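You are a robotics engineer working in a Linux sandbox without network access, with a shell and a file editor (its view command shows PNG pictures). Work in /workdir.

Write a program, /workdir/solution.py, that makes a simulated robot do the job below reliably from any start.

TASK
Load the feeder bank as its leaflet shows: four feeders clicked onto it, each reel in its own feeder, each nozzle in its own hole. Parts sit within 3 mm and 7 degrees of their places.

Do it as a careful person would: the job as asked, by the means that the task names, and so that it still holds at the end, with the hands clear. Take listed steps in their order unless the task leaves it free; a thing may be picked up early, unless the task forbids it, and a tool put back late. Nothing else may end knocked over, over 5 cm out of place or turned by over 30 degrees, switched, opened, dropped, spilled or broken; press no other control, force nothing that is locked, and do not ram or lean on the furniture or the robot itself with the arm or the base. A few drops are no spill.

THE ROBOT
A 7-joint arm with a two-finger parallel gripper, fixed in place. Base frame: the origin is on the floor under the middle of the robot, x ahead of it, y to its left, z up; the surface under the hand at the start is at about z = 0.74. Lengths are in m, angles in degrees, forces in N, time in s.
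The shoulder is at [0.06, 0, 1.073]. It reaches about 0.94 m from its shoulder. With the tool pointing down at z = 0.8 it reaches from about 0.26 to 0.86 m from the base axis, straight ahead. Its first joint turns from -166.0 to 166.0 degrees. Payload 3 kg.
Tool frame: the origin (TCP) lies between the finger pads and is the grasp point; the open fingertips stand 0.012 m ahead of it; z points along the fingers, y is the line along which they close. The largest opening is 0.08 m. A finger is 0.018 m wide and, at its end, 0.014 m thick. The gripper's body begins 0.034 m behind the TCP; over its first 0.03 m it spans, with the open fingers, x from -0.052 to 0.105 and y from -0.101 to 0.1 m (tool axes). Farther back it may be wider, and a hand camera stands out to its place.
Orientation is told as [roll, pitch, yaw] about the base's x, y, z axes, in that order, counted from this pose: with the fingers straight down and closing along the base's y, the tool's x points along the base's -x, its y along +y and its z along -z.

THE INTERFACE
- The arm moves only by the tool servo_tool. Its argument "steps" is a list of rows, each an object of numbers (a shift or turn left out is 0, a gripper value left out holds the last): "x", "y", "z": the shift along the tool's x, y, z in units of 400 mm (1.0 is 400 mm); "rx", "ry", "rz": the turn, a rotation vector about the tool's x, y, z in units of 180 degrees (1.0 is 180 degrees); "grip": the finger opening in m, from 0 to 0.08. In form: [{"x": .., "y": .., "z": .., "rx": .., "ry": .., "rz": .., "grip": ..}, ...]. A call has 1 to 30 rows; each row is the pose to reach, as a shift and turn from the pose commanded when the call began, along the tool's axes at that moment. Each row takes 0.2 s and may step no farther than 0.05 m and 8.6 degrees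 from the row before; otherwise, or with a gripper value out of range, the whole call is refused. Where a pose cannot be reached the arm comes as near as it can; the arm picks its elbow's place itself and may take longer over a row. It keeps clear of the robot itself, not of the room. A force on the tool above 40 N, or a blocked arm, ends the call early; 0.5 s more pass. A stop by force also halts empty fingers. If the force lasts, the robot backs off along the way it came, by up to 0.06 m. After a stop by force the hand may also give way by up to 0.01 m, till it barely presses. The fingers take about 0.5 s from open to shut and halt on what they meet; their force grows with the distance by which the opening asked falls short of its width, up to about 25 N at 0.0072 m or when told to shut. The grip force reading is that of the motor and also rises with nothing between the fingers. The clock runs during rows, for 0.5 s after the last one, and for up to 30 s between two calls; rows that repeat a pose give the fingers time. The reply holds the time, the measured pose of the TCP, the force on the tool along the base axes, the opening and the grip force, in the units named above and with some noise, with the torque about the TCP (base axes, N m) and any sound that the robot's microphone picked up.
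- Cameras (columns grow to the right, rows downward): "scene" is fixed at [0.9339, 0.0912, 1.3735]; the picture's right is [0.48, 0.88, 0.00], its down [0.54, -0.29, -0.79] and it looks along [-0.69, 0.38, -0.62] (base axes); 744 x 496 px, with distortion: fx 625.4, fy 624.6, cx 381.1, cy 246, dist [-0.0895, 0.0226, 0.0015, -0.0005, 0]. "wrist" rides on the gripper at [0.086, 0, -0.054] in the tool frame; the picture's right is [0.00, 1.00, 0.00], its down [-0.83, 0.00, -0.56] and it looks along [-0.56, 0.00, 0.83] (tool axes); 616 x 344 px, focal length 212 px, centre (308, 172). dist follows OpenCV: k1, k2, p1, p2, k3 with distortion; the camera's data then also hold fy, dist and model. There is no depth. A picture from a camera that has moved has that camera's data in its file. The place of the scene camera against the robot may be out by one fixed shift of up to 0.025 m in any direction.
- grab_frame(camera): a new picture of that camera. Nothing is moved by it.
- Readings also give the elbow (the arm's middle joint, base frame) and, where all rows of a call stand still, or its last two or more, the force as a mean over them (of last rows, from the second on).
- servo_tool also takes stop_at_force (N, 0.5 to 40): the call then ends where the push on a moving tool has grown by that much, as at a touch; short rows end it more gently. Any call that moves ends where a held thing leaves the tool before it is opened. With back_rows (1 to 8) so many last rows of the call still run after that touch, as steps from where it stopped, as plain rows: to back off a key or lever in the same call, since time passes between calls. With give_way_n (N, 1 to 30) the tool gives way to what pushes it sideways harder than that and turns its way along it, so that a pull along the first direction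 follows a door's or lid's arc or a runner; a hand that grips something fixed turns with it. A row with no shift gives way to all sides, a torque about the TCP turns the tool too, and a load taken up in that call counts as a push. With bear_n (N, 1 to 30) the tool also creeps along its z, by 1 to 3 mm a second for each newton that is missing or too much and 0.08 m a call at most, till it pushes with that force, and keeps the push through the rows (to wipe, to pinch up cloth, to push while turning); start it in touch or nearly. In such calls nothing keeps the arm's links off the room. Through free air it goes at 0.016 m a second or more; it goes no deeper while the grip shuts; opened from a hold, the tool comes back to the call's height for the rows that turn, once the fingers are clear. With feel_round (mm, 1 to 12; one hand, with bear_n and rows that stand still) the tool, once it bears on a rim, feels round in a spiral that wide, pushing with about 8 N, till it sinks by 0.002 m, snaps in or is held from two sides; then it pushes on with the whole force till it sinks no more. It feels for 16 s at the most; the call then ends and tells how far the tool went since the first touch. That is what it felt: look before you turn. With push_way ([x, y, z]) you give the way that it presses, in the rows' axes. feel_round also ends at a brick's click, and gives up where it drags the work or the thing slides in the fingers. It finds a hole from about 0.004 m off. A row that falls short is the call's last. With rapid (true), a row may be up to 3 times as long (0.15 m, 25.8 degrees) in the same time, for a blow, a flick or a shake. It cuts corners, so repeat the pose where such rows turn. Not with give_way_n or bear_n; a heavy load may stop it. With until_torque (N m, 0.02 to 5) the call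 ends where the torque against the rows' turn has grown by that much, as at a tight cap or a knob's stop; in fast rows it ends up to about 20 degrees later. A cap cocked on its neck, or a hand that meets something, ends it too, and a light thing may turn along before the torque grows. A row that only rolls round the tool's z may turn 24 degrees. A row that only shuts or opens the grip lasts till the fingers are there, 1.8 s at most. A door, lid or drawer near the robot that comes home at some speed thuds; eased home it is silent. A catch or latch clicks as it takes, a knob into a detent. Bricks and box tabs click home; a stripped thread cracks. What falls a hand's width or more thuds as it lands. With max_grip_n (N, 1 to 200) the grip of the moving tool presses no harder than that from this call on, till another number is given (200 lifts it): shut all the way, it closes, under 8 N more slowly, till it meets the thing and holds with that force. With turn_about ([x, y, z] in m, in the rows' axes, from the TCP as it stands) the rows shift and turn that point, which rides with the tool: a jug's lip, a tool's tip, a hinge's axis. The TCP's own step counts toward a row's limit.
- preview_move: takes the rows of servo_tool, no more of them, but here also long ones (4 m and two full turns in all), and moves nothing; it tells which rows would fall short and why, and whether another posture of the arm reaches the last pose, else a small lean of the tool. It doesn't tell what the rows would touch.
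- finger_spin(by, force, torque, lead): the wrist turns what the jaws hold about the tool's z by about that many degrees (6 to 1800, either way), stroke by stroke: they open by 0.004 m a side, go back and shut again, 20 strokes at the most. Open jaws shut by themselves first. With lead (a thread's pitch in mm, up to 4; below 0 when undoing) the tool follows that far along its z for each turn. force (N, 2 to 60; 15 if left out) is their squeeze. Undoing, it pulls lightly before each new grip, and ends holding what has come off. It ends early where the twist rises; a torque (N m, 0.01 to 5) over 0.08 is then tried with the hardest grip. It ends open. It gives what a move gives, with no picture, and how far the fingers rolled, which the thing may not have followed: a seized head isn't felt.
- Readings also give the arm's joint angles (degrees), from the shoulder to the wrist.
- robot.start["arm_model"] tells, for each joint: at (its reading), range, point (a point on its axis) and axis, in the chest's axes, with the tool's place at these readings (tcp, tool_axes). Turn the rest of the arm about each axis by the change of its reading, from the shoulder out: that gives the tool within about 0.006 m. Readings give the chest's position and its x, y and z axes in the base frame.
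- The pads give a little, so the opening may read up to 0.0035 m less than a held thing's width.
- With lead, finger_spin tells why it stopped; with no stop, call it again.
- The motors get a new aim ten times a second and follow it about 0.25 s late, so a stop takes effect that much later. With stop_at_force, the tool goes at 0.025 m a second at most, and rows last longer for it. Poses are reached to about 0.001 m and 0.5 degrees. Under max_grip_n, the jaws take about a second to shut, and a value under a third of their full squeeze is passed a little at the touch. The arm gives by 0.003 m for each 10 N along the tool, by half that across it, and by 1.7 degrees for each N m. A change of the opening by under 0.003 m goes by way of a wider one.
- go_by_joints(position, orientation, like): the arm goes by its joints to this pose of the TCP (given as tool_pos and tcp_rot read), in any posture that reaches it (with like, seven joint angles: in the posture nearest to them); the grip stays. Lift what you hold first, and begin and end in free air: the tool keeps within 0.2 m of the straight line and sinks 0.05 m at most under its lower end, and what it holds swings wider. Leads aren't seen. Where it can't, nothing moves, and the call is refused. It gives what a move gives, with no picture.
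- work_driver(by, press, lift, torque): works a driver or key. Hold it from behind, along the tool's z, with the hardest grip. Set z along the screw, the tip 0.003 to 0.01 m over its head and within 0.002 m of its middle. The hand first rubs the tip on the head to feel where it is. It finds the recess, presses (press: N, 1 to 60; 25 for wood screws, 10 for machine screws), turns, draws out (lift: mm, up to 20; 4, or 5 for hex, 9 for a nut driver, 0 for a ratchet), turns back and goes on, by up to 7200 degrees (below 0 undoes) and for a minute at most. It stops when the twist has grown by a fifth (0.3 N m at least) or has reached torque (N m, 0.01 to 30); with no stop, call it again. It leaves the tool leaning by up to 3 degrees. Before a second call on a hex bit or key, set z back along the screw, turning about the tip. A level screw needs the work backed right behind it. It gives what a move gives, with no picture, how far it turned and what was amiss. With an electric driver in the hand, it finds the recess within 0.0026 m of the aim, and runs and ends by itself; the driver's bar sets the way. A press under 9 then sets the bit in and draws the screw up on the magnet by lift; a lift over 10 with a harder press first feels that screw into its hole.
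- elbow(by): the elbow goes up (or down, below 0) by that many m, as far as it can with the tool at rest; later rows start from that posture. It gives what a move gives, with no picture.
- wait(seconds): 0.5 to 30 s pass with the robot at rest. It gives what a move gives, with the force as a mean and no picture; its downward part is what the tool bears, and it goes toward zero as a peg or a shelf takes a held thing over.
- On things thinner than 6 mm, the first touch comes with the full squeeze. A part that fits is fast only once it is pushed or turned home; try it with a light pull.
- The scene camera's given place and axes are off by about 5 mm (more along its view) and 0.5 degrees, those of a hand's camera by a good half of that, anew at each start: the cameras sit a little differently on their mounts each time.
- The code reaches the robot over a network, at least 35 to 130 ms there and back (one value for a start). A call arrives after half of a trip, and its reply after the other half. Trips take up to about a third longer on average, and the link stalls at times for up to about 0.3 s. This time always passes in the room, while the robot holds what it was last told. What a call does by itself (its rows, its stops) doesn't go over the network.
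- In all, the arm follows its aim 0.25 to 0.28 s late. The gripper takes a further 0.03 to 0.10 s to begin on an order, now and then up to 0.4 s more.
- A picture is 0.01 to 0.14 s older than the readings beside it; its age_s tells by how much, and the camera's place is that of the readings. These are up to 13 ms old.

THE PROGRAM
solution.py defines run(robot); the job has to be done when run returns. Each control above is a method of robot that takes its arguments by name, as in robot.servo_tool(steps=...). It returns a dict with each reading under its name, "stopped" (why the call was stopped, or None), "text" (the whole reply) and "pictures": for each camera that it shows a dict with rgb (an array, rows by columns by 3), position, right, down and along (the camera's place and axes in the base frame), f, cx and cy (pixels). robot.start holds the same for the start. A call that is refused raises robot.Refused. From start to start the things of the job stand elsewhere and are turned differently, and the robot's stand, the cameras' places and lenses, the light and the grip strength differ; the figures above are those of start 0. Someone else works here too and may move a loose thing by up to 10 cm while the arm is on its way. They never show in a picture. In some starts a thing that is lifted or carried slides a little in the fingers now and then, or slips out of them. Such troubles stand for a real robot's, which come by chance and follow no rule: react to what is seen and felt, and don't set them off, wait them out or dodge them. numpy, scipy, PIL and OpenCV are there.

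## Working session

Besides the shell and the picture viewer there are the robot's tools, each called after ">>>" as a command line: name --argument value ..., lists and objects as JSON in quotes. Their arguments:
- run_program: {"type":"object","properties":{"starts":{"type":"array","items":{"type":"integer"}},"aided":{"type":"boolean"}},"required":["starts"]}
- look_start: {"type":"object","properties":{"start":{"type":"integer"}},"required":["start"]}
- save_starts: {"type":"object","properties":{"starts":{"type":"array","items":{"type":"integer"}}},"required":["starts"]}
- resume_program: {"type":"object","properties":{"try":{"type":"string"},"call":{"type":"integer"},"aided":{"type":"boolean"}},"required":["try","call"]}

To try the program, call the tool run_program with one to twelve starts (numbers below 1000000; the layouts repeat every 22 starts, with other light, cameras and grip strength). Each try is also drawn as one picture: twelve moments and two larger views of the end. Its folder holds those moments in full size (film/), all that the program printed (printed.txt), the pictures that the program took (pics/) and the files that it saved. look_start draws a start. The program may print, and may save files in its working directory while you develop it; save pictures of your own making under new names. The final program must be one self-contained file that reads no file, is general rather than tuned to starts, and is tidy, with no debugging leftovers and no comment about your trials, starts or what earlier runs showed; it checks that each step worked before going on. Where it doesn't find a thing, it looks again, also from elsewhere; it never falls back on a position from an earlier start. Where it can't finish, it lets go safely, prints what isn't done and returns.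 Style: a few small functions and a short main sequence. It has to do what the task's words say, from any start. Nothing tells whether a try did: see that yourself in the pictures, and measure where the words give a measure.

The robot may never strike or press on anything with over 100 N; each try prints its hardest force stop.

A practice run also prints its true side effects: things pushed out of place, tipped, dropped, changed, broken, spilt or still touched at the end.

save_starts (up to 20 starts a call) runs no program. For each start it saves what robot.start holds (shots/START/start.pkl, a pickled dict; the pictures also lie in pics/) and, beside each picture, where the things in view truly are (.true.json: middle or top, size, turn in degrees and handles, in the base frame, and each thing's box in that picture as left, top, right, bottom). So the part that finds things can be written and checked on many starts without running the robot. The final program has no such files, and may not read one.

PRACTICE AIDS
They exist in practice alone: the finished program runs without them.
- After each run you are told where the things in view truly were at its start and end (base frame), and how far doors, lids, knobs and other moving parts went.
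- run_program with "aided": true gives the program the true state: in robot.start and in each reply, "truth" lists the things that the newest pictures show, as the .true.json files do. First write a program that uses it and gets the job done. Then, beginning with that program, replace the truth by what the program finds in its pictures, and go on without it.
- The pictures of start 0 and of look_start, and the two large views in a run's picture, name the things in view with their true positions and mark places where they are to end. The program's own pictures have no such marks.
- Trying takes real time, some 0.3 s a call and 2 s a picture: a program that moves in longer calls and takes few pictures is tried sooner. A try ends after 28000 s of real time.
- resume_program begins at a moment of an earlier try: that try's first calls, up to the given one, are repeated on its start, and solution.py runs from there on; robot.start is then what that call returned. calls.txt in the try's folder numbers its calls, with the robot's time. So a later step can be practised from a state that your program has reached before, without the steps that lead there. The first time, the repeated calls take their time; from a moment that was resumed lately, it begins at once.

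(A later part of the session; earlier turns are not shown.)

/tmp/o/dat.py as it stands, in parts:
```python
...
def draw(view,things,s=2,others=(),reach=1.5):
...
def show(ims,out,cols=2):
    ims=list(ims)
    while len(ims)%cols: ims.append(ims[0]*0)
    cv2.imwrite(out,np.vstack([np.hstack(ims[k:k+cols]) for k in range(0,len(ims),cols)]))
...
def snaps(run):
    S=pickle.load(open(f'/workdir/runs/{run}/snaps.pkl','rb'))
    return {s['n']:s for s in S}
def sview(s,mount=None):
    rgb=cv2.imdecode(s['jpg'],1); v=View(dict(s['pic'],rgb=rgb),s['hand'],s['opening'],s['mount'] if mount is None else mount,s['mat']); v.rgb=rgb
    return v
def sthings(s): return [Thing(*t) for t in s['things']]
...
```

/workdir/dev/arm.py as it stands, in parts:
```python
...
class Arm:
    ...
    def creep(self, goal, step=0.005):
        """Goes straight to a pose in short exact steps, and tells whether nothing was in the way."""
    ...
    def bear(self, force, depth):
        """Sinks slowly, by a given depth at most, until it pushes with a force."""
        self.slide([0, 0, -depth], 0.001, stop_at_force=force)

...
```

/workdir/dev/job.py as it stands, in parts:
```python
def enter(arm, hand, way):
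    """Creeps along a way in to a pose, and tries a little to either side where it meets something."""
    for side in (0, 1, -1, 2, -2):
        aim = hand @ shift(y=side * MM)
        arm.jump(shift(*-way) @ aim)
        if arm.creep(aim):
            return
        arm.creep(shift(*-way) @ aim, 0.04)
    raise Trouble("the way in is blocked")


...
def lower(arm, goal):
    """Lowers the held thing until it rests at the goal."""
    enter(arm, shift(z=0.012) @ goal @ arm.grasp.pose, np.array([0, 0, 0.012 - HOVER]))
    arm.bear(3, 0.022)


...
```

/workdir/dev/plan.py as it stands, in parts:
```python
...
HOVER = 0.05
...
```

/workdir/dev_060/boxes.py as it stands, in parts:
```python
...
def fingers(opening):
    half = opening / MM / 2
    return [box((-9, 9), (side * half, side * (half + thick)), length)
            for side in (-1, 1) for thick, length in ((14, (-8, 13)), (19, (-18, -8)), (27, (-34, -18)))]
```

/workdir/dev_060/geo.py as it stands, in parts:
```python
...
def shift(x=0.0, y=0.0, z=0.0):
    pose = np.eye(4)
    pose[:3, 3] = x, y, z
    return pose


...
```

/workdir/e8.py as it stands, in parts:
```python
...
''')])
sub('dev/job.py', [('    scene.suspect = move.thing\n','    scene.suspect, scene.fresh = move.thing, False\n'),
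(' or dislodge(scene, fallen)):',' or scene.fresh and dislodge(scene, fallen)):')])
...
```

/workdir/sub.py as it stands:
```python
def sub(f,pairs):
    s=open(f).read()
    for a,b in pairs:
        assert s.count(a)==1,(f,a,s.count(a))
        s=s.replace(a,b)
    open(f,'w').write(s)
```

```bash
cd /workdir && cut -c1-150 runs/067_start147/log.txt | sed -n '5,14p'; awk '$1>=89 && $1<=182' runs/060_start141/log.txt | grep -v 'posture\|SURVEY' | cut -c1-150; echo; awk '$1>=92 && $1<=200 || $1>=560&&$1<=680' runs/060_start130/log.txt | grep -v 'posture\|SURVEY\|held feeder' | cut -c1-150; cat > v1.py <<'E'
from dat import *
ims=[]
for run,n in (('060_start141',45),('060_start141',131),('060_start130',149)):
    s=snaps(run)[n]; v=sview(s); ims.append(draw(v,[t for t in sthings(s) if t.name=='feeder'],1.5))
S=snaps('060_start130'); s=S[max(k for k in S if k<599)]; ims.append(draw(sview(s),[t for t in sthings(s) if t.kind=='reel'],1.5))
show(ims,'v.png')
E
python3 v1.py
```

```text
  21  554.9 PROP orange nozzle cost 1.1 w16 g[0 8 13] lean 10/0 to [210 426 757] cpu6
  29  570.1    fit orange nozzle  0.48/30 [1.5 0.0 0.4] [0.0 -0.4 0.0] TRUE[-0.1 -0.6 -0.7] yaw155.0 tilt90
  66  608.1    fit bank  0.65/49 [-0.7 1.3 -0.0] [0.0 0.0 0.4] TRUE[0.3 -0.9 0.3] yaw-55.0 tilt0
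  72  613.1    . go_by [93.9 559.4 777.4] F [-2.3 -3.6 6.7] w 0.0148 []  
  80  619.5    fit orange nozzle  0.59/24 [0.5 -1.2 0.0] [-0.0 -0.0 0.0] TRUE[-0.8 0.4 0.4] yaw-112.0 tilt0
  94  635.4    . go_by [-102.8 509.3 1069.6] F [-0.7 -0.5 0.5] w 0.0799 []  posture off 17
 105  648.0 SURVEY 6 views; missing [] clutter 237 cpu12 banb:0.78 leal:0.90 fees:0.60 rees:0.65 feef:0.54 feef:0.49 feef:0.49 feef:0.49 whir:0.50 blu
 105  648.0 END cpu12
  89  137.8 SEARCHED feeder 0.64 [495.6 106.4 752.9] yaw-53.6 up[0.00 -0.00 1.00]  cpu45
  89  137.8 SEARCHED feeder 0.61 [475.7 133.9 752.8] yaw-53.6 up[0.00 -0.00 1.00]  cpu45
  89  137.8 SEARCHED feeder 0.57 [455.8 161.3 752.9] yaw-53.7 up[0.00 -0.00 1.00]  cpu45
  89  137.8 SEARCHED feeder 0.66 [456.2 225.9 754.6] yaw-233.5 up[-0.99 0.04 -0.10]  cpu45
  89  137.8 ASIDE feeder cost 7.2 w45 g[-16 -36 22] lean 21/72 to [558 -131 816] cpu47
  94  158.1    fit feeder  0.60/185 [-0.1 0.4 1.2] [0.3 -0.0 0.0] 
 123  189.0    . servo [546.9 -156.6 852.6] F [-1.2 -0.5 -0.4] w 0.0457 [] touch15 
 131  195.5    fit feeder  0.25/128 [1.9 -0.0 -0.4] [0.0 0.8 0.0] 
 131  195.5 TROUBLE set_aside the feeder is not where it should be ['set_aside', 'put_down', 'confirm']
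 131  195.5 LET GO None
 153  222.2 SEARCH feeder [557 -132 816] missing [] ['0.57', '0.52', '0.51', '0.66'] cpu52
 173  250.6 SEARCHED feeder 0.55 [496.0 105.9 753.0] yaw-54.2 up[0.00 0.00 1.00]  cpu72
 173  250.6 SEARCHED feeder 0.55 [476.0 133.4 752.9] yaw-53.9 up[0.00 0.00 1.00]  cpu72
 173  250.6 SEARCHED feeder 0.53 [456.4 161.0 753.0] yaw-54.1 up[0.00 0.00 1.00]  cpu72
 173  250.6 SEARCHED feeder 0.70 [551.7 -122.7 816.0] yaw-238.4 up[0.00 -1.00 0.00]  cpu72
 173  250.6 MOUNT feeder cost 0.8 w18 g[0 -5 41] lean 75/15 to [614 50 762] cpu73
 182  281.3    fit feeder  0.77/191 [0.2 -0.0 -0.1] [-0.0 -0.2 -0.0] 

  92  143.6 SEARCHED feeder 0.59 [75.9 525.4 753.1] yaw4.3 up[0.00 -0.00 1.00]  cpu52
  92  143.6 SEARCHED feeder 0.57 [143.4 530.7 753.2] yaw4.6 up[0.00 -0.00 1.00]  cpu52
  92  143.6 SEARCHED feeder 0.56 [109.7 528.1 753.2] yaw4.4 up[0.00 -0.00 1.00]  cpu52
  92  143.6 SEARCHED feeder 0.74 [106.1 660.0 749.0] yaw-89.7 up[1.00 0.00 0.00]  cpu52
  92  143.6 ASIDE feeder cost 6.4 w45 g[13 -67 22] lean 30/60 to [487 406 816] cpu53
  98  167.0    fit feeder  0.68/172 [0.1 0.2 1.3] [0.2 0.0 0.0] 
 130  202.5    . servo [500.7 384.2 885.5] F [0.5 -0.1 0.1] w 0.0457 [] touch13 
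 138  209.3    fit feeder  0.53/131 [-1.7 -0.0 -0.3] [-0.0 -1.0 -0.0] 
 138  209.3 MOUNT feeder cost 0.6 w18 g[0 -5 41] lean 75/15 to [296 515 762] cpu53
 149  223.6    fit feeder  0.74/204 [-6.0 -0.1 -0.4] [-0.0 1.1 -0.0] 
 149  223.6 TROUBLE pick the feeder is not where it should be ['pick', 'confirm']
 149  223.6 LET GO None
 169  249.5 SEARCH feeder [488 408 816] missing [] ['0.52', '0.52', '0.49', '0.80'] cpu58
 188  277.1 SEARCHED feeder 0.53 [76.0 524.4 752.9] yaw4.2 up[0.00 0.00 1.00]  cpu78
 188  277.1 SEARCHED feeder 0.52 [143.8 530.1 753.0] yaw4.1 up[0.00 -0.00 1.00]  cpu78
 188  277.1 SEARCHED feeder 0.75 [490.9 413.0 816.1] yaw11.2 up[-0.00 -1.00 -0.00]  cpu78
 188  277.1 SEARCHED feeder 0.52 [109.0 527.2 752.7] yaw4.7 up[-0.01 -0.01 1.00]  cpu78
 188  277.1 MOUNT feeder cost 0.9 w18 g[0 -5 45] lean 75/15 to [296 514 762] cpu78
 196  305.7    fit feeder  0.76/186 [0.3 -0.1 -0.1] [-0.0 0.1 -0.0] 
 565  710.0    . go_by [326.2 542.0 881.1] F [-1.4 -2.0 9.1] w 0.0099 ['heard: snap']  
 575  718.6    . go_by [325.4 542.2 881.3] F [-0.6 -1.2 7.1] w 0.0099 []  
 576  719.5    . go_by [325.0 541.3 914.4] F [0.2 -0.3 0.5] w 0.0099 ['heard: pop']  
 585  727.3    . go_by [326.8 542.4 881.1] F [-1.9 -1.3 7.3] w 0.0099 ['heard: snap']  
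 586  728.3    . go_by [326.9 541.2 914.2] F [0.0 0.2 0.5] w 0.0099 ['heard: pop']  
 595  736.1    . go_by [325.1 542.0 880.9] F [0.7 -0.4 8.0] w 0.0098 []  
 598  739.0    . go_by [328.3 542.4 911.1] F [-0.3 -0.6 3.2] w 0.0098 ['heard: snap']  
 599  739.8    . go_by [328.4 542.9 911.0] F [-1.7 -2.1 10.8] w 0.0099 []  
 599  739.8 TROUBLE mount the way in is blocked ['mount', 'lower', 'enter']
 599  739.8 LET GO red reel
 617  757.3    . go_by [557.4 595.4 850.1] F [-1.3 -1.0 6.4] w 0.0099 []  
 627  766.1    . go_by [556.3 595.2 850.0] F [-0.3 -0.2 5.7] w 0.0099 []  
 628  767.5    . servo [556.6 595.6 850.1] F [0.4 -1.2 0.8] w 0.0099 [] touch4 
 629  768.7    . servo [556.3 595.2 850.1] F [0.3 -0.5 0.5] w 0.0099 [] touch3 
 656  800.9 SEARCH red reel [556 595 809] missing [] ['0.79'] cpu101
 670  822.7 SEARCHED red reel 0.80 [555.8 594.3 792.5] yaw-0.4 up[0.00 0.02 1.00]  cpu108
 670  822.7 MOUNT red reel cost 1.1 w11 g[0 -11 40] lean 16/15 to [326 542 824] cpu108
 675  836.3    fit red reel  0.61/56 [0.4 0.9 -0.0] [-0.0 -0.0 -0.2] 
```

View /workdir/v.png

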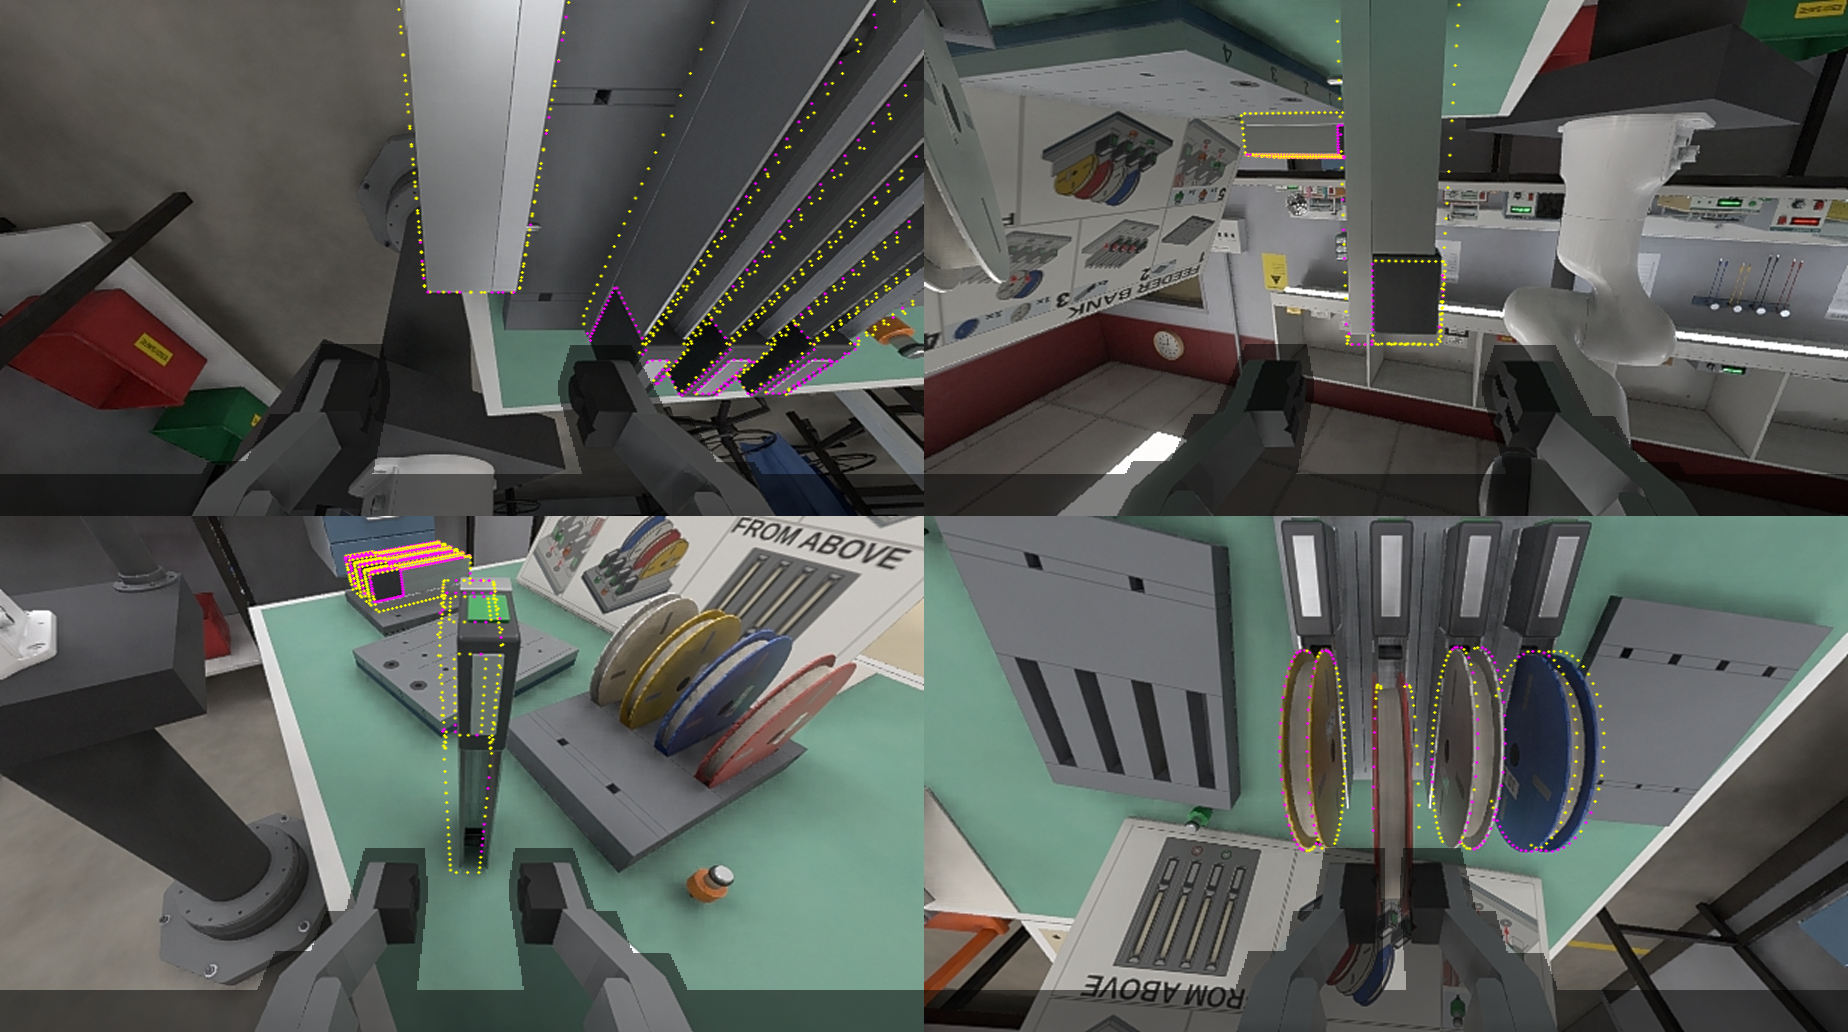

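```bash
cd /workdir && python3 - <<'E'
from sub import sub
sub('dev/job.py',[('''    """Creeps along a way in to a pose, and tries a little to either side where it meets something."""''',
'''    """Creeps along a way in to a pose, or a little to either side where it meets something; returns the pose taken."""'''),
('''        if arm.creep(aim):
            return
''','''        if arm.creep(aim):
            return aim
'''),('''    """Lowers the held thing until it rests at the goal."""
    enter(arm, shift(z=0.012) @ goal @ arm.grasp.pose, np.array([0, 0, 0.012 - HOVER]))
    arm.bear(3, 0.022)
''','''    """Lowers the held thing until it rests at the goal, which it does early if it has slid down in the fingers."""
    aim = enter(arm, shift(z=0.022) @ goal @ arm.grasp.pose, np.array([0, 0, 0.022 - HOVER]))
    if arm.creep(shift(z=-0.01) @ aim):
        arm.bear(3, 0.022)
''')])
E
sh build.sh trace.py; awk 'length>130' dev/{geo,boxes,kin,arm,shapes,see,scene,plan,job}.py; rm -rf dev_068; cp -r dev dev_068
```

```text
(no output)
```

>>> run_program --starts '[125,148,149,151,153,154,157,158,160,164,165,166]'

```text
start 125: the program ran to its end; ended at 486 s after 466 calls; force stops 0; side effects: none; picture: runs/068_start125/film.png
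truly, at the start (base frame, m): feeder bank middle [0.153, 0.629, 0.751], turned -55.0 degrees; mini reel middle [0.327, 0.518, 0.793], turned -45.0 degrees; mini reel middle [0.279, 0.566, 0.793], turned -45.0 degrees; mini reel middle [0.352, 0.494, 0.793], turned -45.0 degrees; mini reel middle [0.303, 0.542, 0.793], turned -45.0 degrees; placer nozzle middle [0.392, 0.45, 0.756], turned 17.0 degrees; placer nozzle middle [0.419, 0.505, 0.756], turned 105.0 degrees; tape feeder middle [0.005, 0.824, 0.772], turned -51.0 degrees; tape feeder middle [0.026, 0.797, 0.772], turned -51.0 degrees; tape feeder middle [0.048, 0.771, 0.772], turned -51.0 degrees; tape feeder middle [0.069, 0.744, 0.772], turned -51.0 degrees
truly, at the end (base frame, m): feeder bank middle [0.152, 0.629, 0.751], turned -55.0 degrees; mini reel middle [0.149, 0.692, 0.824], turned -55.0 degrees; mini reel middle [0.169, 0.663, 0.824], turned -55.0 degrees; mini reel middle [0.19, 0.633, 0.824], turned -55.0 degrees; mini reel middle [0.211, 0.603, 0.824], turned -55.0 degrees; placer nozzle middle [0.074, 0.604, 0.768], turned -174.0 degrees; placer nozzle middle [0.102, 0.564, 0.768], turned 34.0 degrees; tape feeder middle [0.194, 0.592, 0.781], turned -55.0 degrees; tape feeder middle [0.132, 0.68, 0.781], turned -55.0 degrees; tape feeder middle [0.153, 0.651, 0.781], turned -55.0 degrees; tape feeder middle [0.173, 0.621, 0.781], turned -55.0 degrees; feeder bank leaflet middle [0.309, 0.807, 0.873], turned -45.0 degrees; reel stand middle [0.293, 0.508, 0.751], turned -45.0 degrees
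The bank is loaded.

start 148: the program ran to its end; ended at 527 s after 499 calls; force stops 0; side effects: none; picture: runs/068_start148/film.png
truly, at the start (base frame, m): feeder bank middle [0.457, 0.463, 0.751], turned 0.0 degrees; mini reel middle [0.691, 0.496, 0.793], turned -6.0 degrees; mini reel middle [0.624, 0.502, 0.793], turned -6.0 degrees; mini reel middle [0.725, 0.492, 0.793], turned -6.0 degrees; mini reel middle [0.657, 0.499, 0.793], turned -6.0 degrees; placer nozzle middle [0.594, 0.503, 0.756], turned -80.0 degrees; placer nozzle middle [0.751, 0.338, 0.756], turned -7.0 degrees; tape feeder middle [0.231, 0.493, 0.772], turned -1.0 degrees; tape feeder middle [0.265, 0.493, 0.772], turned -1.0 degrees; tape feeder middle [0.299, 0.492, 0.772], turned -1.0 degrees; tape feeder middle [0.574, 0.308, 0.749], turned -80.0 degrees
truly, at the end (base frame, m): feeder bank middle [0.457, 0.463, 0.751], turned 0.0 degrees; mini reel middle [0.403, 0.496, 0.824], turned 0.0 degrees; mini reel middle [0.439, 0.496, 0.824], turned 0.0 degrees; mini reel middle [0.475, 0.496, 0.824], turned 0.0 degrees; mini reel middle [0.511, 0.496, 0.824], turned 0.0 degrees; placer nozzle middle [0.433, 0.384, 0.768], turned -171.0 degrees; placer nozzle middle [0.481, 0.384, 0.768], turned 127.0 degrees; tape feeder middle [0.404, 0.476, 0.781], turned 0.0 degrees; tape feeder middle [0.476, 0.476, 0.781], turned 0.0 degrees; tape feeder middle [0.512, 0.476, 0.781], turned 0.0 degrees; tape feeder middle [0.44, 0.476, 0.781], turned 0.0 degrees; reel stand middle [0.671, 0.466, 0.751], turned -6.0 degrees
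The bank is loaded.

start 149: the program ran to its end; ended at 510 s after 487 calls; force stops 0; side effects: none; picture: runs/068_start149/film.png
truly, at the start (base frame, m): feeder bank middle [0.361, 0.531, 0.751], turned -9.0 degrees; mini reel middle [0.589, 0.596, 0.793], turned -2.0 degrees; mini reel middle [0.521, 0.598, 0.793], turned -2.0 degrees; mini reel middle [0.623, 0.595, 0.793], turned -2.0 degrees; mini reel middle [0.555, 0.597, 0.793], turned -2.0 degrees; placer nozzle middle [0.335, 0.678, 0.756], turned 153.0 degrees; placer nozzle middle [0.686, 0.552, 0.756], turned 154.0 degrees; tape feeder middle [0.112, 0.601, 0.772], turned -1.0 degrees; tape feeder middle [0.146, 0.6, 0.772], turned -1.0 degrees; tape feeder middle [0.18, 0.599, 0.772], turned -1.0 degrees; tape feeder middle [0.214, 0.598, 0.772], turned -1.0 degrees; reel stand middle [0.571, 0.565, 0.751], turned -2.0 degrees; feeder stand middle [0.163, 0.599, 0.746], turned -1.0 degrees; feeder bank leaflet middle [0.365, 0.799, 0.873], turned 0.0 degrees
truly, at the end (base frame, m): feeder bank middle [0.36, 0.531, 0.751], turned -9.0 degrees; mini reel middle [0.312, 0.572, 0.824], turned -8.0 degrees; mini reel middle [0.348, 0.566, 0.824], turned -9.0 degrees; mini reel middle [0.384, 0.561, 0.824], turned -9.0 degrees; mini reel middle [0.419, 0.556, 0.824], turned -9.0 degrees; placer nozzle middle [0.325, 0.456, 0.768], turned -129.0 degrees; placer nozzle middle [0.373, 0.449, 0.768], turned -178.0 degrees; tape feeder middle [0.345, 0.546, 0.781], turned -9.0 degrees; tape feeder middle [0.38, 0.541, 0.781], turned -9.0 degrees; tape feeder middle [0.309, 0.552, 0.781], turned -9.0 degrees; tape feeder middle [0.416, 0.536, 0.781], turned -9.0 degrees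; reel stand middle [0.571, 0.565, 0.751], turned -2.0 degrees; thumb nut middle [0.934, 0.555, 0.83], turned 0.0 degrees
The bank is loaded.

start 151: the program ran to its end; ended at 525 s after 485 calls; force stops 0; side effects: none; picture: runs/068_start151/film.png
truly, at the start (base frame, m): feeder bank middle [0.615, 0.11, 0.751], turned -44.0 degrees; mini reel middle [0.799, 0.001, 0.793], turned -48.0 degrees; mini reel middle [0.753, 0.051, 0.793], turned -48.0 degrees; mini reel middle [0.822, -0.024, 0.793], turned -48.0 degrees; mini reel middle [0.776, 0.026, 0.793], turned -48.0 degrees; placer nozzle middle [0.809, -0.124, 0.756], turned -166.0 degrees; placer nozzle middle [0.539, -0.026, 0.756], turned -48.0 degrees; tape feeder middle [0.469, 0.295, 0.772], turned -41.0 degrees; tape feeder middle [0.494, 0.273, 0.772], turned -41.0 degrees; tape feeder middle [0.52, 0.25, 0.772], turned -41.0 degrees; tape feeder middle [0.545, 0.228, 0.772], turned -41.0 degrees; feeder stand middle [0.507, 0.262, 0.746], turned -41.0 degrees
truly, at the end (base frame, m): feeder bank middle [0.614, 0.109, 0.751], turned -44.0 degrees; mini reel middle [0.598, 0.171, 0.824], turned -44.0 degrees; mini reel middle [0.624, 0.146, 0.824], turned -43.0 degrees; mini reel middle [0.65, 0.121, 0.824], turned -44.0 degrees; mini reel middle [0.677, 0.096, 0.824], turned -44.0 degrees; placer nozzle middle [0.542, 0.069, 0.768], turned 105.0 degrees; placer nozzle middle [0.577, 0.035, 0.768], turned -50.0 degrees; tape feeder middle [0.61, 0.131, 0.781], turned -43.0 degrees; tape feeder middle [0.584, 0.156, 0.781], turned -44.0 degrees; tape feeder middle [0.636, 0.106, 0.781], turned -44.0 degrees; tape feeder middle [0.662, 0.082, 0.781], turned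 -44.0 degrees; reel stand middle [0.765, -0.007, 0.751], turned -48.0 degrees; feeder bank leaflet middle [0.791, 0.263, 0.873], turned -45.0 degrees
Looking again: the views of the bank do not agree.
The bank is loaded.

start 153: the program ran to its end; ended at 565 s after 508 calls; force stops 0; side effects: none; picture: runs/068_start153/film.png
truly, at the start (base frame, m): feeder bank middle [0.475, 0.483, 0.751], turned 0.0 degrees; mini reel middle [0.665, 0.498, 0.793], turned 0.0 degrees; mini reel middle [0.597, 0.498, 0.793], turned 0.0 degrees; mini reel middle [0.699, 0.498, 0.793], turned 0.0 degrees; mini reel middle [0.631, 0.498, 0.793], turned 0.0 degrees; placer nozzle middle [0.735, 0.411, 0.756], turned -15.0 degrees; placer nozzle middle [0.629, 0.365, 0.756], turned -101.0 degrees; tape feeder middle [0.366, 0.301, 0.749], turned 62.0 degrees; tape feeder middle [0.289, 0.49, 0.772], turned 2.0 degrees; tape feeder middle [0.323, 0.491, 0.772], turned 2.0 degrees; tape feeder middle [0.357, 0.493, 0.772], turned 2.0 degrees; feeder stand middle [0.306, 0.491, 0.746], turned 2.0 degrees; feeder bank leaflet middle [0.475, 0.696, 0.873], turned 0.0 degrees
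truly, at the end (base frame, m): feeder bank middle [0.476, 0.482, 0.751], turned 0.0 degrees; mini reel middle [0.421, 0.515, 0.824], turned 0.0 degrees; mini reel middle [0.457, 0.516, 0.824], turned 0.0 degrees; mini reel middle [0.494, 0.516, 0.824], turned 0.0 degrees; mini reel middle [0.529, 0.516, 0.824], turned 0.0 degrees; placer nozzle middle [0.452, 0.403, 0.768], turned -90.0 degrees; placer nozzle middle [0.5, 0.404, 0.768], turned -98.0 degrees; tape feeder middle [0.457, 0.495, 0.781], turned 0.0 degrees; tape feeder middle [0.421, 0.495, 0.781], turned 0.0 degrees; tape feeder middle [0.493, 0.495, 0.781], turned 0.0 degrees; tape feeder middle [0.529, 0.496, 0.781], turned 0.0 degrees; reel stand middle [0.648, 0.467, 0.751], turned 0.0 degrees
The bank is loaded.

start 154: the program ran to its end; ended at 505 s after 479 calls; force stops 0; side effects: none; picture: runs/068_start154/film.png
truly, at the start (base frame, m): feeder bank middle [0.365, 0.507, 0.751], turned 0.0 degrees; mini reel middle [0.594, 0.543, 0.793], turned 8.0 degrees; mini reel middle [0.527, 0.534, 0.793], turned 8.0 degrees; mini reel middle [0.628, 0.547, 0.793], turned 8.0 degrees; mini reel middle [0.56, 0.538, 0.793], turned 8.0 degrees; placer nozzle middle [0.603, 0.409, 0.756], turned 84.0 degrees; placer nozzle middle [0.326, 0.628, 0.756], turned 79.0 degrees; tape feeder middle [0.148, 0.395, 0.772], turned -1.0 degrees; tape feeder middle [0.182, 0.394, 0.772], turned -1.0 degrees; tape feeder middle [0.216, 0.394, 0.772], turned -1.0 degrees; tape feeder middle [0.25, 0.393, 0.772], turned -1.0 degrees; feeder stand middle [0.199, 0.394, 0.746], turned -1.0 degrees; reel stand middle [0.581, 0.51, 0.751], turned 8.0 degrees; feeder bank leaflet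 middle [0.365, 0.749, 0.873], turned 0.0 degrees
truly, at the end (base frame, m): feeder bank middle [0.365, 0.507, 0.751], turned 0.0 degrees; mini reel middle [0.311, 0.54, 0.824], turned 0.0 degrees; mini reel middle [0.347, 0.54, 0.824], turned 0.0 degrees; mini reel middle [0.383, 0.54, 0.824], turned 0.0 degrees; mini reel middle [0.419, 0.54, 0.824], turned 0.0 degrees; placer nozzle middle [0.341, 0.428, 0.768], turned 99.0 degrees; placer nozzle middle [0.389, 0.428, 0.768], turned -164.0 degrees; tape feeder middle [0.419, 0.52, 0.781], turned 0.0 degrees; tape feeder middle [0.311, 0.52, 0.781], turned 0.0 degrees; tape feeder middle [0.347, 0.52, 0.781], turned 0.0 degrees; tape feeder middle [0.383, 0.52, 0.781], turned 0.0 degrees; reel stand middle [0.581, 0.51, 0.751], turned 8.0 degrees; thumb nut middle [0.934, 0.505, 0.83], turned 0.0 degrees
The bank is loaded.

start 157: the program ran to its end; ended at 513 s after 469 calls; force stops 0; side effects: none; picture: runs/068_start157/film.png
truly, at the start (base frame, m): feeder bank middle [0.627, 0.027, 0.751], turned -44.0 degrees; mini reel middle [0.787, -0.083, 0.793], turned -45.0 degrees; mini reel middle [0.739, -0.035, 0.793], turned -45.0 degrees; mini reel middle [0.811, -0.107, 0.793], turned -45.0 degrees; mini reel middle [0.763, -0.059, 0.793], turned -45.0 degrees; placer nozzle middle [0.64, -0.166, 0.756], turned 99.0 degrees; placer nozzle middle [0.794, 0.023, 0.756], turned 112.0 degrees; tape feeder middle [0.406, 0.173, 0.772], turned -50.0 degrees; tape feeder middle [0.428, 0.147, 0.772], turned -50.0 degrees; tape feeder middle [0.45, 0.121, 0.772], turned -50.0 degrees; tape feeder middle [0.472, 0.095, 0.772], turned -50.0 degrees; feeder stand middle [0.439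, 0.134, 0.746], turned -50.0 degrees
truly, at the end (base frame, m): feeder bank middle [0.626, 0.028, 0.751], turned -44.0 degrees; mini reel middle [0.611, 0.089, 0.824], turned -44.0 degrees; mini reel middle [0.637, 0.064, 0.824], turned -44.0 degrees; mini reel middle [0.662, 0.039, 0.824], turned -44.0 degrees; mini reel middle [0.689, 0.014, 0.824], turned -44.0 degrees; placer nozzle middle [0.555, -0.013, 0.768], turned 56.0 degrees; placer nozzle middle [0.589, -0.046, 0.768], turned 129.0 degrees; tape feeder middle [0.674, -0.001, 0.781], turned -44.0 degrees; tape feeder middle [0.597, 0.074, 0.781], turned -44.0 degrees; tape feeder middle [0.648, 0.024, 0.781], turned -44.0 degrees; tape feeder middle [0.623, 0.049, 0.781], turned -44.0 degrees; reel stand middle [0.753, -0.093, 0.751], turned -45.0 degrees
The bank is loaded.

start 158: the program ran to its end; ended at 549 s after 510 calls; force stops 0; side effects: none; picture: runs/068_start158/film.png
truly, at the start (base frame, m): feeder bank middle [0.403, 0.452, 0.751], turned 127.0 degrees; mini reel middle [0.61, 0.377, 0.793], turned -45.0 degrees; mini reel middle [0.562, 0.425, 0.793], turned -45.0 degrees; mini reel middle [0.634, 0.353, 0.793], turned -45.0 degrees; mini reel middle [0.586, 0.401, 0.793], turned -45.0 degrees; placer nozzle middle [0.559, 0.227, 0.756], turned -5.0 degrees; placer nozzle middle [0.692, 0.367, 0.756], turned 140.0 degrees; tape feeder middle [0.278, 0.675, 0.772], turned -43.0 degrees; tape feeder middle [0.303, 0.652, 0.772], turned -43.0 degrees; tape feeder middle [0.327, 0.628, 0.772], turned -43.0 degrees; tape feeder middle [0.352, 0.605, 0.772], turned -43.0 degrees; thumb nut middle [0.841, 0.086, 0.83], turned -45.0 degrees; finger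 guard middle [0.866, 0.06, 0.818], turned -45.0 degrees; drive fan middle [0.866, 0.06, 0.805], turned -45.0 degrees; drive heat sink middle [0.866, 0.06, 0.786], turned -45.0 degrees; thumb nut middle [0.892, 0.035, 0.83], turned -45.0 degrees
truly, at the end (base frame, m): feeder bank middle [0.403, 0.452, 0.751], turned 127.0 degrees; mini reel middle [0.407, 0.386, 0.824], turned -53.0 degrees; mini reel middle [0.385, 0.415, 0.824], turned -53.0 degrees; mini reel middle [0.363, 0.444, 0.824], turned -53.0 degrees; mini reel middle [0.341, 0.473, 0.824], turned -53.0 degrees; placer nozzle middle [0.481, 0.48, 0.768], turned 123.0 degrees; placer nozzle middle [0.452, 0.518, 0.768], turned -107.0 degrees; tape feeder middle [0.382, 0.458, 0.781], turned 127.0 degrees; tape feeder middle [0.404, 0.429, 0.781], turned 127.0 degrees; tape feeder middle [0.426, 0.401, 0.781], turned 127.0 degrees; tape feeder middle [0.36, 0.487, 0.781], turned 127.0 degrees; reel stand middle [0.576, 0.367, 0.751], turned -45.0 degrees; feeder bank leaflet middle [0.621, 0.623, 0.873], turned -43.0 degrees; thumb nut middle [0.841, 0.086, 0.83], turned -45.0 degrees
The bank is loaded.

start 160: the program ran to its end; ended at 506 s after 497 calls; force stops 0; side effects: none; picture: runs/068_start160/film.png
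truly, at the start (base frame, m): feeder bank middle [0.366, 0.469, 0.751], turned 8.0 degrees; mini reel middle [0.568, 0.563, 0.793], turned -4.0 degrees; mini reel middle [0.5, 0.567, 0.793], turned -4.0 degrees; mini reel middle [0.602, 0.56, 0.793], turned -4.0 degrees; mini reel middle [0.534, 0.565, 0.793], turned -4.0 degrees; placer nozzle middle [0.348, 0.624, 0.756], turned -71.0 degrees; placer nozzle middle [0.481, 0.408, 0.756], turned 177.0 degrees; tape feeder middle [0.111, 0.539, 0.772], turned 2.0 degrees; tape feeder middle [0.145, 0.54, 0.772], turned 2.0 degrees; tape feeder middle [0.179, 0.541, 0.772], turned 2.0 degrees; tape feeder middle [0.213, 0.542, 0.772], turned 2.0 degrees; reel stand middle [0.549, 0.533, 0.751], turned -4.0 degrees
truly, at the end (base frame, m): feeder bank middle [0.366, 0.468, 0.751], turned 9.0 degrees; mini reel middle [0.308, 0.493, 0.824], turned 8.0 degrees; mini reel middle [0.344, 0.499, 0.824], turned 8.0 degrees; mini reel middle [0.379, 0.504, 0.824], turned 8.0 degrees; mini reel middle [0.415, 0.509, 0.824], turned 8.0 degrees; placer nozzle middle [0.354, 0.387, 0.768], turned -106.0 degrees; placer nozzle middle [0.402, 0.394, 0.768], turned 156.0 degrees; tape feeder middle [0.382, 0.484, 0.781], turned 9.0 degrees; tape feeder middle [0.311, 0.473, 0.781], turned 8.0 degrees; tape feeder middle [0.417, 0.489, 0.781], turned 8.0 degrees; tape feeder middle [0.346, 0.479, 0.781], turned 8.0 degrees; reel stand middle [0.549, 0.533, 0.751], turned -4.0 degrees
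The bank is loaded.

start 164: the program ran to its end; ended at 466 s after 456 calls; force stops 0; side effects: none; picture: runs/068_start164/film.png
truly, at the start (base frame, m): feeder bank middle [0.353, 0.507, 0.751], turned -4.0 degrees; mini reel middle [0.56, 0.484, 0.793], turned -2.0 degrees; mini reel middle [0.492, 0.486, 0.793], turned -2.0 degrees; mini reel middle [0.594, 0.483, 0.793], turned -2.0 degrees; mini reel middle [0.526, 0.485, 0.793], turned -2.0 degrees; placer nozzle middle [0.485, 0.35, 0.756], turned 136.0 degrees; placer nozzle middle [0.464, 0.537, 0.756], turned 22.0 degrees; tape feeder middle [0.125, 0.535, 0.772], turned -2.0 degrees; tape feeder middle [0.159, 0.534, 0.772], turned -2.0 degrees; tape feeder middle [0.193, 0.533, 0.772], turned -2.0 degrees; tape feeder middle [0.227, 0.532, 0.772], turned -2.0 degrees; reel stand middle [0.542, 0.454, 0.751], turned -2.0 degrees
truly, at the end (base frame, m): feeder bank middle [0.353, 0.507, 0.751], turned -4.0 degrees; mini reel middle [0.301, 0.544, 0.824], turned -4.0 degrees; mini reel middle [0.336, 0.541, 0.824], turned -4.0 degrees; mini reel middle [0.373, 0.538, 0.824], turned -4.0 degrees; mini reel middle [0.408, 0.536, 0.824], turned -4.0 degrees; placer nozzle middle [0.324, 0.43, 0.768], turned 132.0 degrees; placer nozzle middle [0.371, 0.426, 0.768], turned -72.0 degrees; tape feeder middle [0.3, 0.523, 0.781], turned -4.0 degrees; tape feeder middle [0.407, 0.516, 0.781], turned -4.0 degrees; tape feeder middle [0.336, 0.521, 0.781], turned -4.0 degrees; tape feeder middle [0.372, 0.518, 0.781], turned -4.0 degrees; reel stand middle [0.542, 0.454, 0.751], turned -2.0 degrees
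The bank is loaded.

start 165: the program ran to its end; ended at 539 s after 498 calls; force stops 0; side effects: none; picture: runs/068_start165/film.png
truly, at the start (base frame, m): feeder bank middle [0.465, 0.457, 0.751], turned 0.0 degrees; mini reel middle [0.695, 0.459, 0.793], turned 10.0 degrees; mini reel middle [0.628, 0.447, 0.793], turned 10.0 degrees; mini reel middle [0.729, 0.465, 0.793], turned 10.0 degrees; mini reel middle [0.662, 0.453, 0.793], turned 10.0 degrees; placer nozzle middle [0.595, 0.466, 0.756], turned 89.0 degrees; placer nozzle middle [0.369, 0.338, 0.756], turned 170.0 degrees; tape feeder middle [0.231, 0.475, 0.772], turned 0.0 degrees; tape feeder middle [0.352, 0.297, 0.749], turned 1.0 degrees; tape feeder middle [0.299, 0.475, 0.772], turned 0.0 degrees; tape feeder middle [0.333, 0.475, 0.772], turned 0.0 degrees
truly, at the end (base frame, m): feeder bank middle [0.465, 0.457, 0.751], turned 0.0 degrees; mini reel middle [0.411, 0.49, 0.824], turned 0.0 degrees; mini reel middle [0.447, 0.49, 0.824], turned 0.0 degrees; mini reel middle [0.483, 0.49, 0.824], turned 0.0 degrees; mini reel middle [0.519, 0.49, 0.824], turned 0.0 degrees; placer nozzle middle [0.441, 0.377, 0.768], turned -3.0 degrees; placer nozzle middle [0.489, 0.378, 0.768], turned -117.0 degrees; tape feeder middle [0.483, 0.47, 0.781], turned 0.0 degrees; tape feeder middle [0.447, 0.47, 0.781], turned 0.0 degrees; tape feeder middle [0.411, 0.47, 0.781], turned 0.0 degrees; tape feeder middle [0.519, 0.47, 0.781], turned 0.0 degrees; reel stand middle [0.684, 0.426, 0.751], turned 10.0 degrees
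The bank is loaded.

start 166: the program ran to its end; ended at 453 s after 433 calls; force stops 0; side effects: none; picture: runs/068_start166/film.png
truly, at the start (base frame, m): feeder bank middle [0.465, 0.538, 0.751], turned 3.0 degrees; mini reel middle [0.656, 0.493, 0.793], turned 2.0 degrees; mini reel middle [0.588, 0.491, 0.793], turned 2.0 degrees; mini reel middle [0.69, 0.495, 0.793], turned 2.0 degrees; mini reel middle [0.622, 0.492, 0.793], turned 2.0 degrees; placer nozzle middle [0.749, 0.387, 0.756], turned -60.0 degrees; placer nozzle middle [0.737, 0.425, 0.756], turned 34.0 degrees; tape feeder middle [0.242, 0.535, 0.772], turned 1.0 degrees; tape feeder middle [0.276, 0.536, 0.772], turned 1.0 degrees; tape feeder middle [0.31, 0.537, 0.772], turned 1.0 degrees; tape feeder middle [0.344, 0.538, 0.772], turned 1.0 degrees; feeder stand middle [0.293, 0.537, 0.746], turned 1.0 degrees
truly, at the end (base frame, m): feeder bank middle [0.465, 0.538, 0.751], turned 3.0 degrees; mini reel middle [0.409, 0.568, 0.824], turned 3.0 degrees; mini reel middle [0.445, 0.57, 0.824], turned 3.0 degrees; mini reel middle [0.482, 0.572, 0.824], turned 3.0 degrees; mini reel middle [0.517, 0.573, 0.824], turned 3.0 degrees; placer nozzle middle [0.445, 0.458, 0.768], turned -57.0 degrees; placer nozzle middle [0.494, 0.46, 0.768], turned 68.0 degrees; tape feeder middle [0.411, 0.548, 0.781], turned 3.0 degrees; tape feeder middle [0.483, 0.552, 0.781], turned 3.0 degrees; tape feeder middle [0.518, 0.553, 0.781], turned 3.0 degrees; tape feeder middle [0.447, 0.55, 0.781], turned 3.0 degrees; reel stand middle [0.64, 0.462, 0.751], turned 2.0 degrees; feeder bank leaflet middle [0.542, 0.749, 0.873], turned 0.0 degrees
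The bank is loaded.
```

```bash
cd /workdir; head -14 runs/068_start151/log.txt | cut -c1-170; ls runs/068_start151; ls *.py | grep -i 'check\|ver\|meas'; grep -c . runs/068*/printed.txt | tr '\n' ' '; grep -h 'F \[' runs/068*/log.txt | sed 's/.*F \[\([^]]*\)\].*/\1/' | awk '{f=sqrt($1*$1+$2*$2+$3*$3); if(f>m)m=f} END{print "max force reading",m}'
```

```text
   5    4.6 FRAME ['stopped', 'text', 'taken', 'pictures'] []
   5    4.6    fit bank  0.30/156 [-2.8 -0.5 -3.5] [0.0 0.0 -0.6] 
   5    4.6    fit bank  0.47/159 [0.9 -4.7 -8.5] [0.1 0.0 2.4] 
  22   27.0 TROUBLE calibrate the views of the bank do not agree ['calibrate']
  22   27.0 LET GO None
  32   45.9    fit bank  0.87/172 [1.2 0.9 -0.9] [-0.0 -0.1 1.4] 
  62   85.8 mount [87.6 -1.4 -55.4] [-26.94 -26.26 87.25] bank [614.6 109.6 761.7] yaw-43.6 up[0.00 0.00 1.00] 0.95
  62   85.8 SURVEY 9 views; missing [] clutter 43 cpu23 leal:0.68 banb:0.95 fees:0.63 rees:0.64 feef:0.55 feef:0.51 feef:0.50 feef:0.49 whir:0.52 blur:0.74 yelr:0.75 redr
  62   85.8 MOUNT feeder cost 0.9 w18 g[0 -5 41] lean 0/0 to [611 131 762] cpu23
  66  102.6    fit feeder  0.50/267 [-0.3 0.3 -0.0] [0.0 -0.0 0.0] 
  81  117.0    fit held feeder hand 0.87/142 [0.1 0.0 0.5] [0.2 0.0 0.1] 
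  81  117.0    fit held feeder hand 0.84/142 [0.1 -0.3 1.0] [0.1 0.1 0.1] 
  81  117.0    fit held feeder hand 0.82/142 [0.1 -0.1 10.8] [0.2 0.0 0.1] 
  81  117.0    fit held feeder hand 0.82/142 [0.1 -10.2 1.0] [0.1 0.0 0.1] 
calls.txt
film
film.png
log.txt
pics
printed.txt
snaps.pkl
solution.py
world0062.pkl
world0485.pkl
meas.py
meas2.py
meas3.py
runs/068_start125/printed.txt:1 runs/068_start148/printed.txt:1 runs/068_start149/printed.txt:1 runs/068_start151/printed.txt:2 runs/068_start153/printed.txt:1 runs/068_start154/printed.txt:1 runs/068_start157/printed.txt:1 runs/068_start158/printed.txt:1 runs/068_start160/printed.txt:1 runs/068_start164/printed.txt:1 runs/068_start165/printed.txt:1 runs/068_start166/printed.txt:1 max force reading 8.19878
```

```bash
cd /workdir && for f in runs/05*/log.txt runs/060*/log.txt runs/068*/log.txt; do awk '/mount \[|TROUBLE/{exit} /fit bank/{split($5,a,"/"); if(l>m)m=l; l=a[1]} END{if(l)print l,m+0}' $f; done | sort | awk '{printf "%s/%s ",$1,$2}'
```

```text
0.47/0 0.47/0.26 0.47/0.3 0.54/0 0.73/0 0.77/0 0.79/0 0.80/0 0.81/0 0.82/0 0.83/0 0.83/0 0.83/0 0.84/0 0.84/0.31 0.85/0 0.85/0.34 0.86/0 0.86/0 0.86/0.34 0.87/0 0.87/0 0.87/0.25 0.87/0.33 0.87/0.33 0.88/0 0.88/0 0.88/0 0.88/0 0.88/0.32 0.89/0 0.89/0 0.89/0 0.89/0.3 0.90/0 0.90/0 0.90/0 0.90/0 0.90/0 0.90/0 0.90/0.32 0.91/0 0.91/0 0.91/0 0.91/0 0.91/0 0.91/0 0.91/0 0.91/0 0.91/0 0.91/0 0.91/0 0.91/0 0.91/0.28 0.91/0.29 0.91/0.3 0.91/0.32 0.91/0.32 0.91/0.4 0.92/0.22 0.92/0.24 0.92/0.38 
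```

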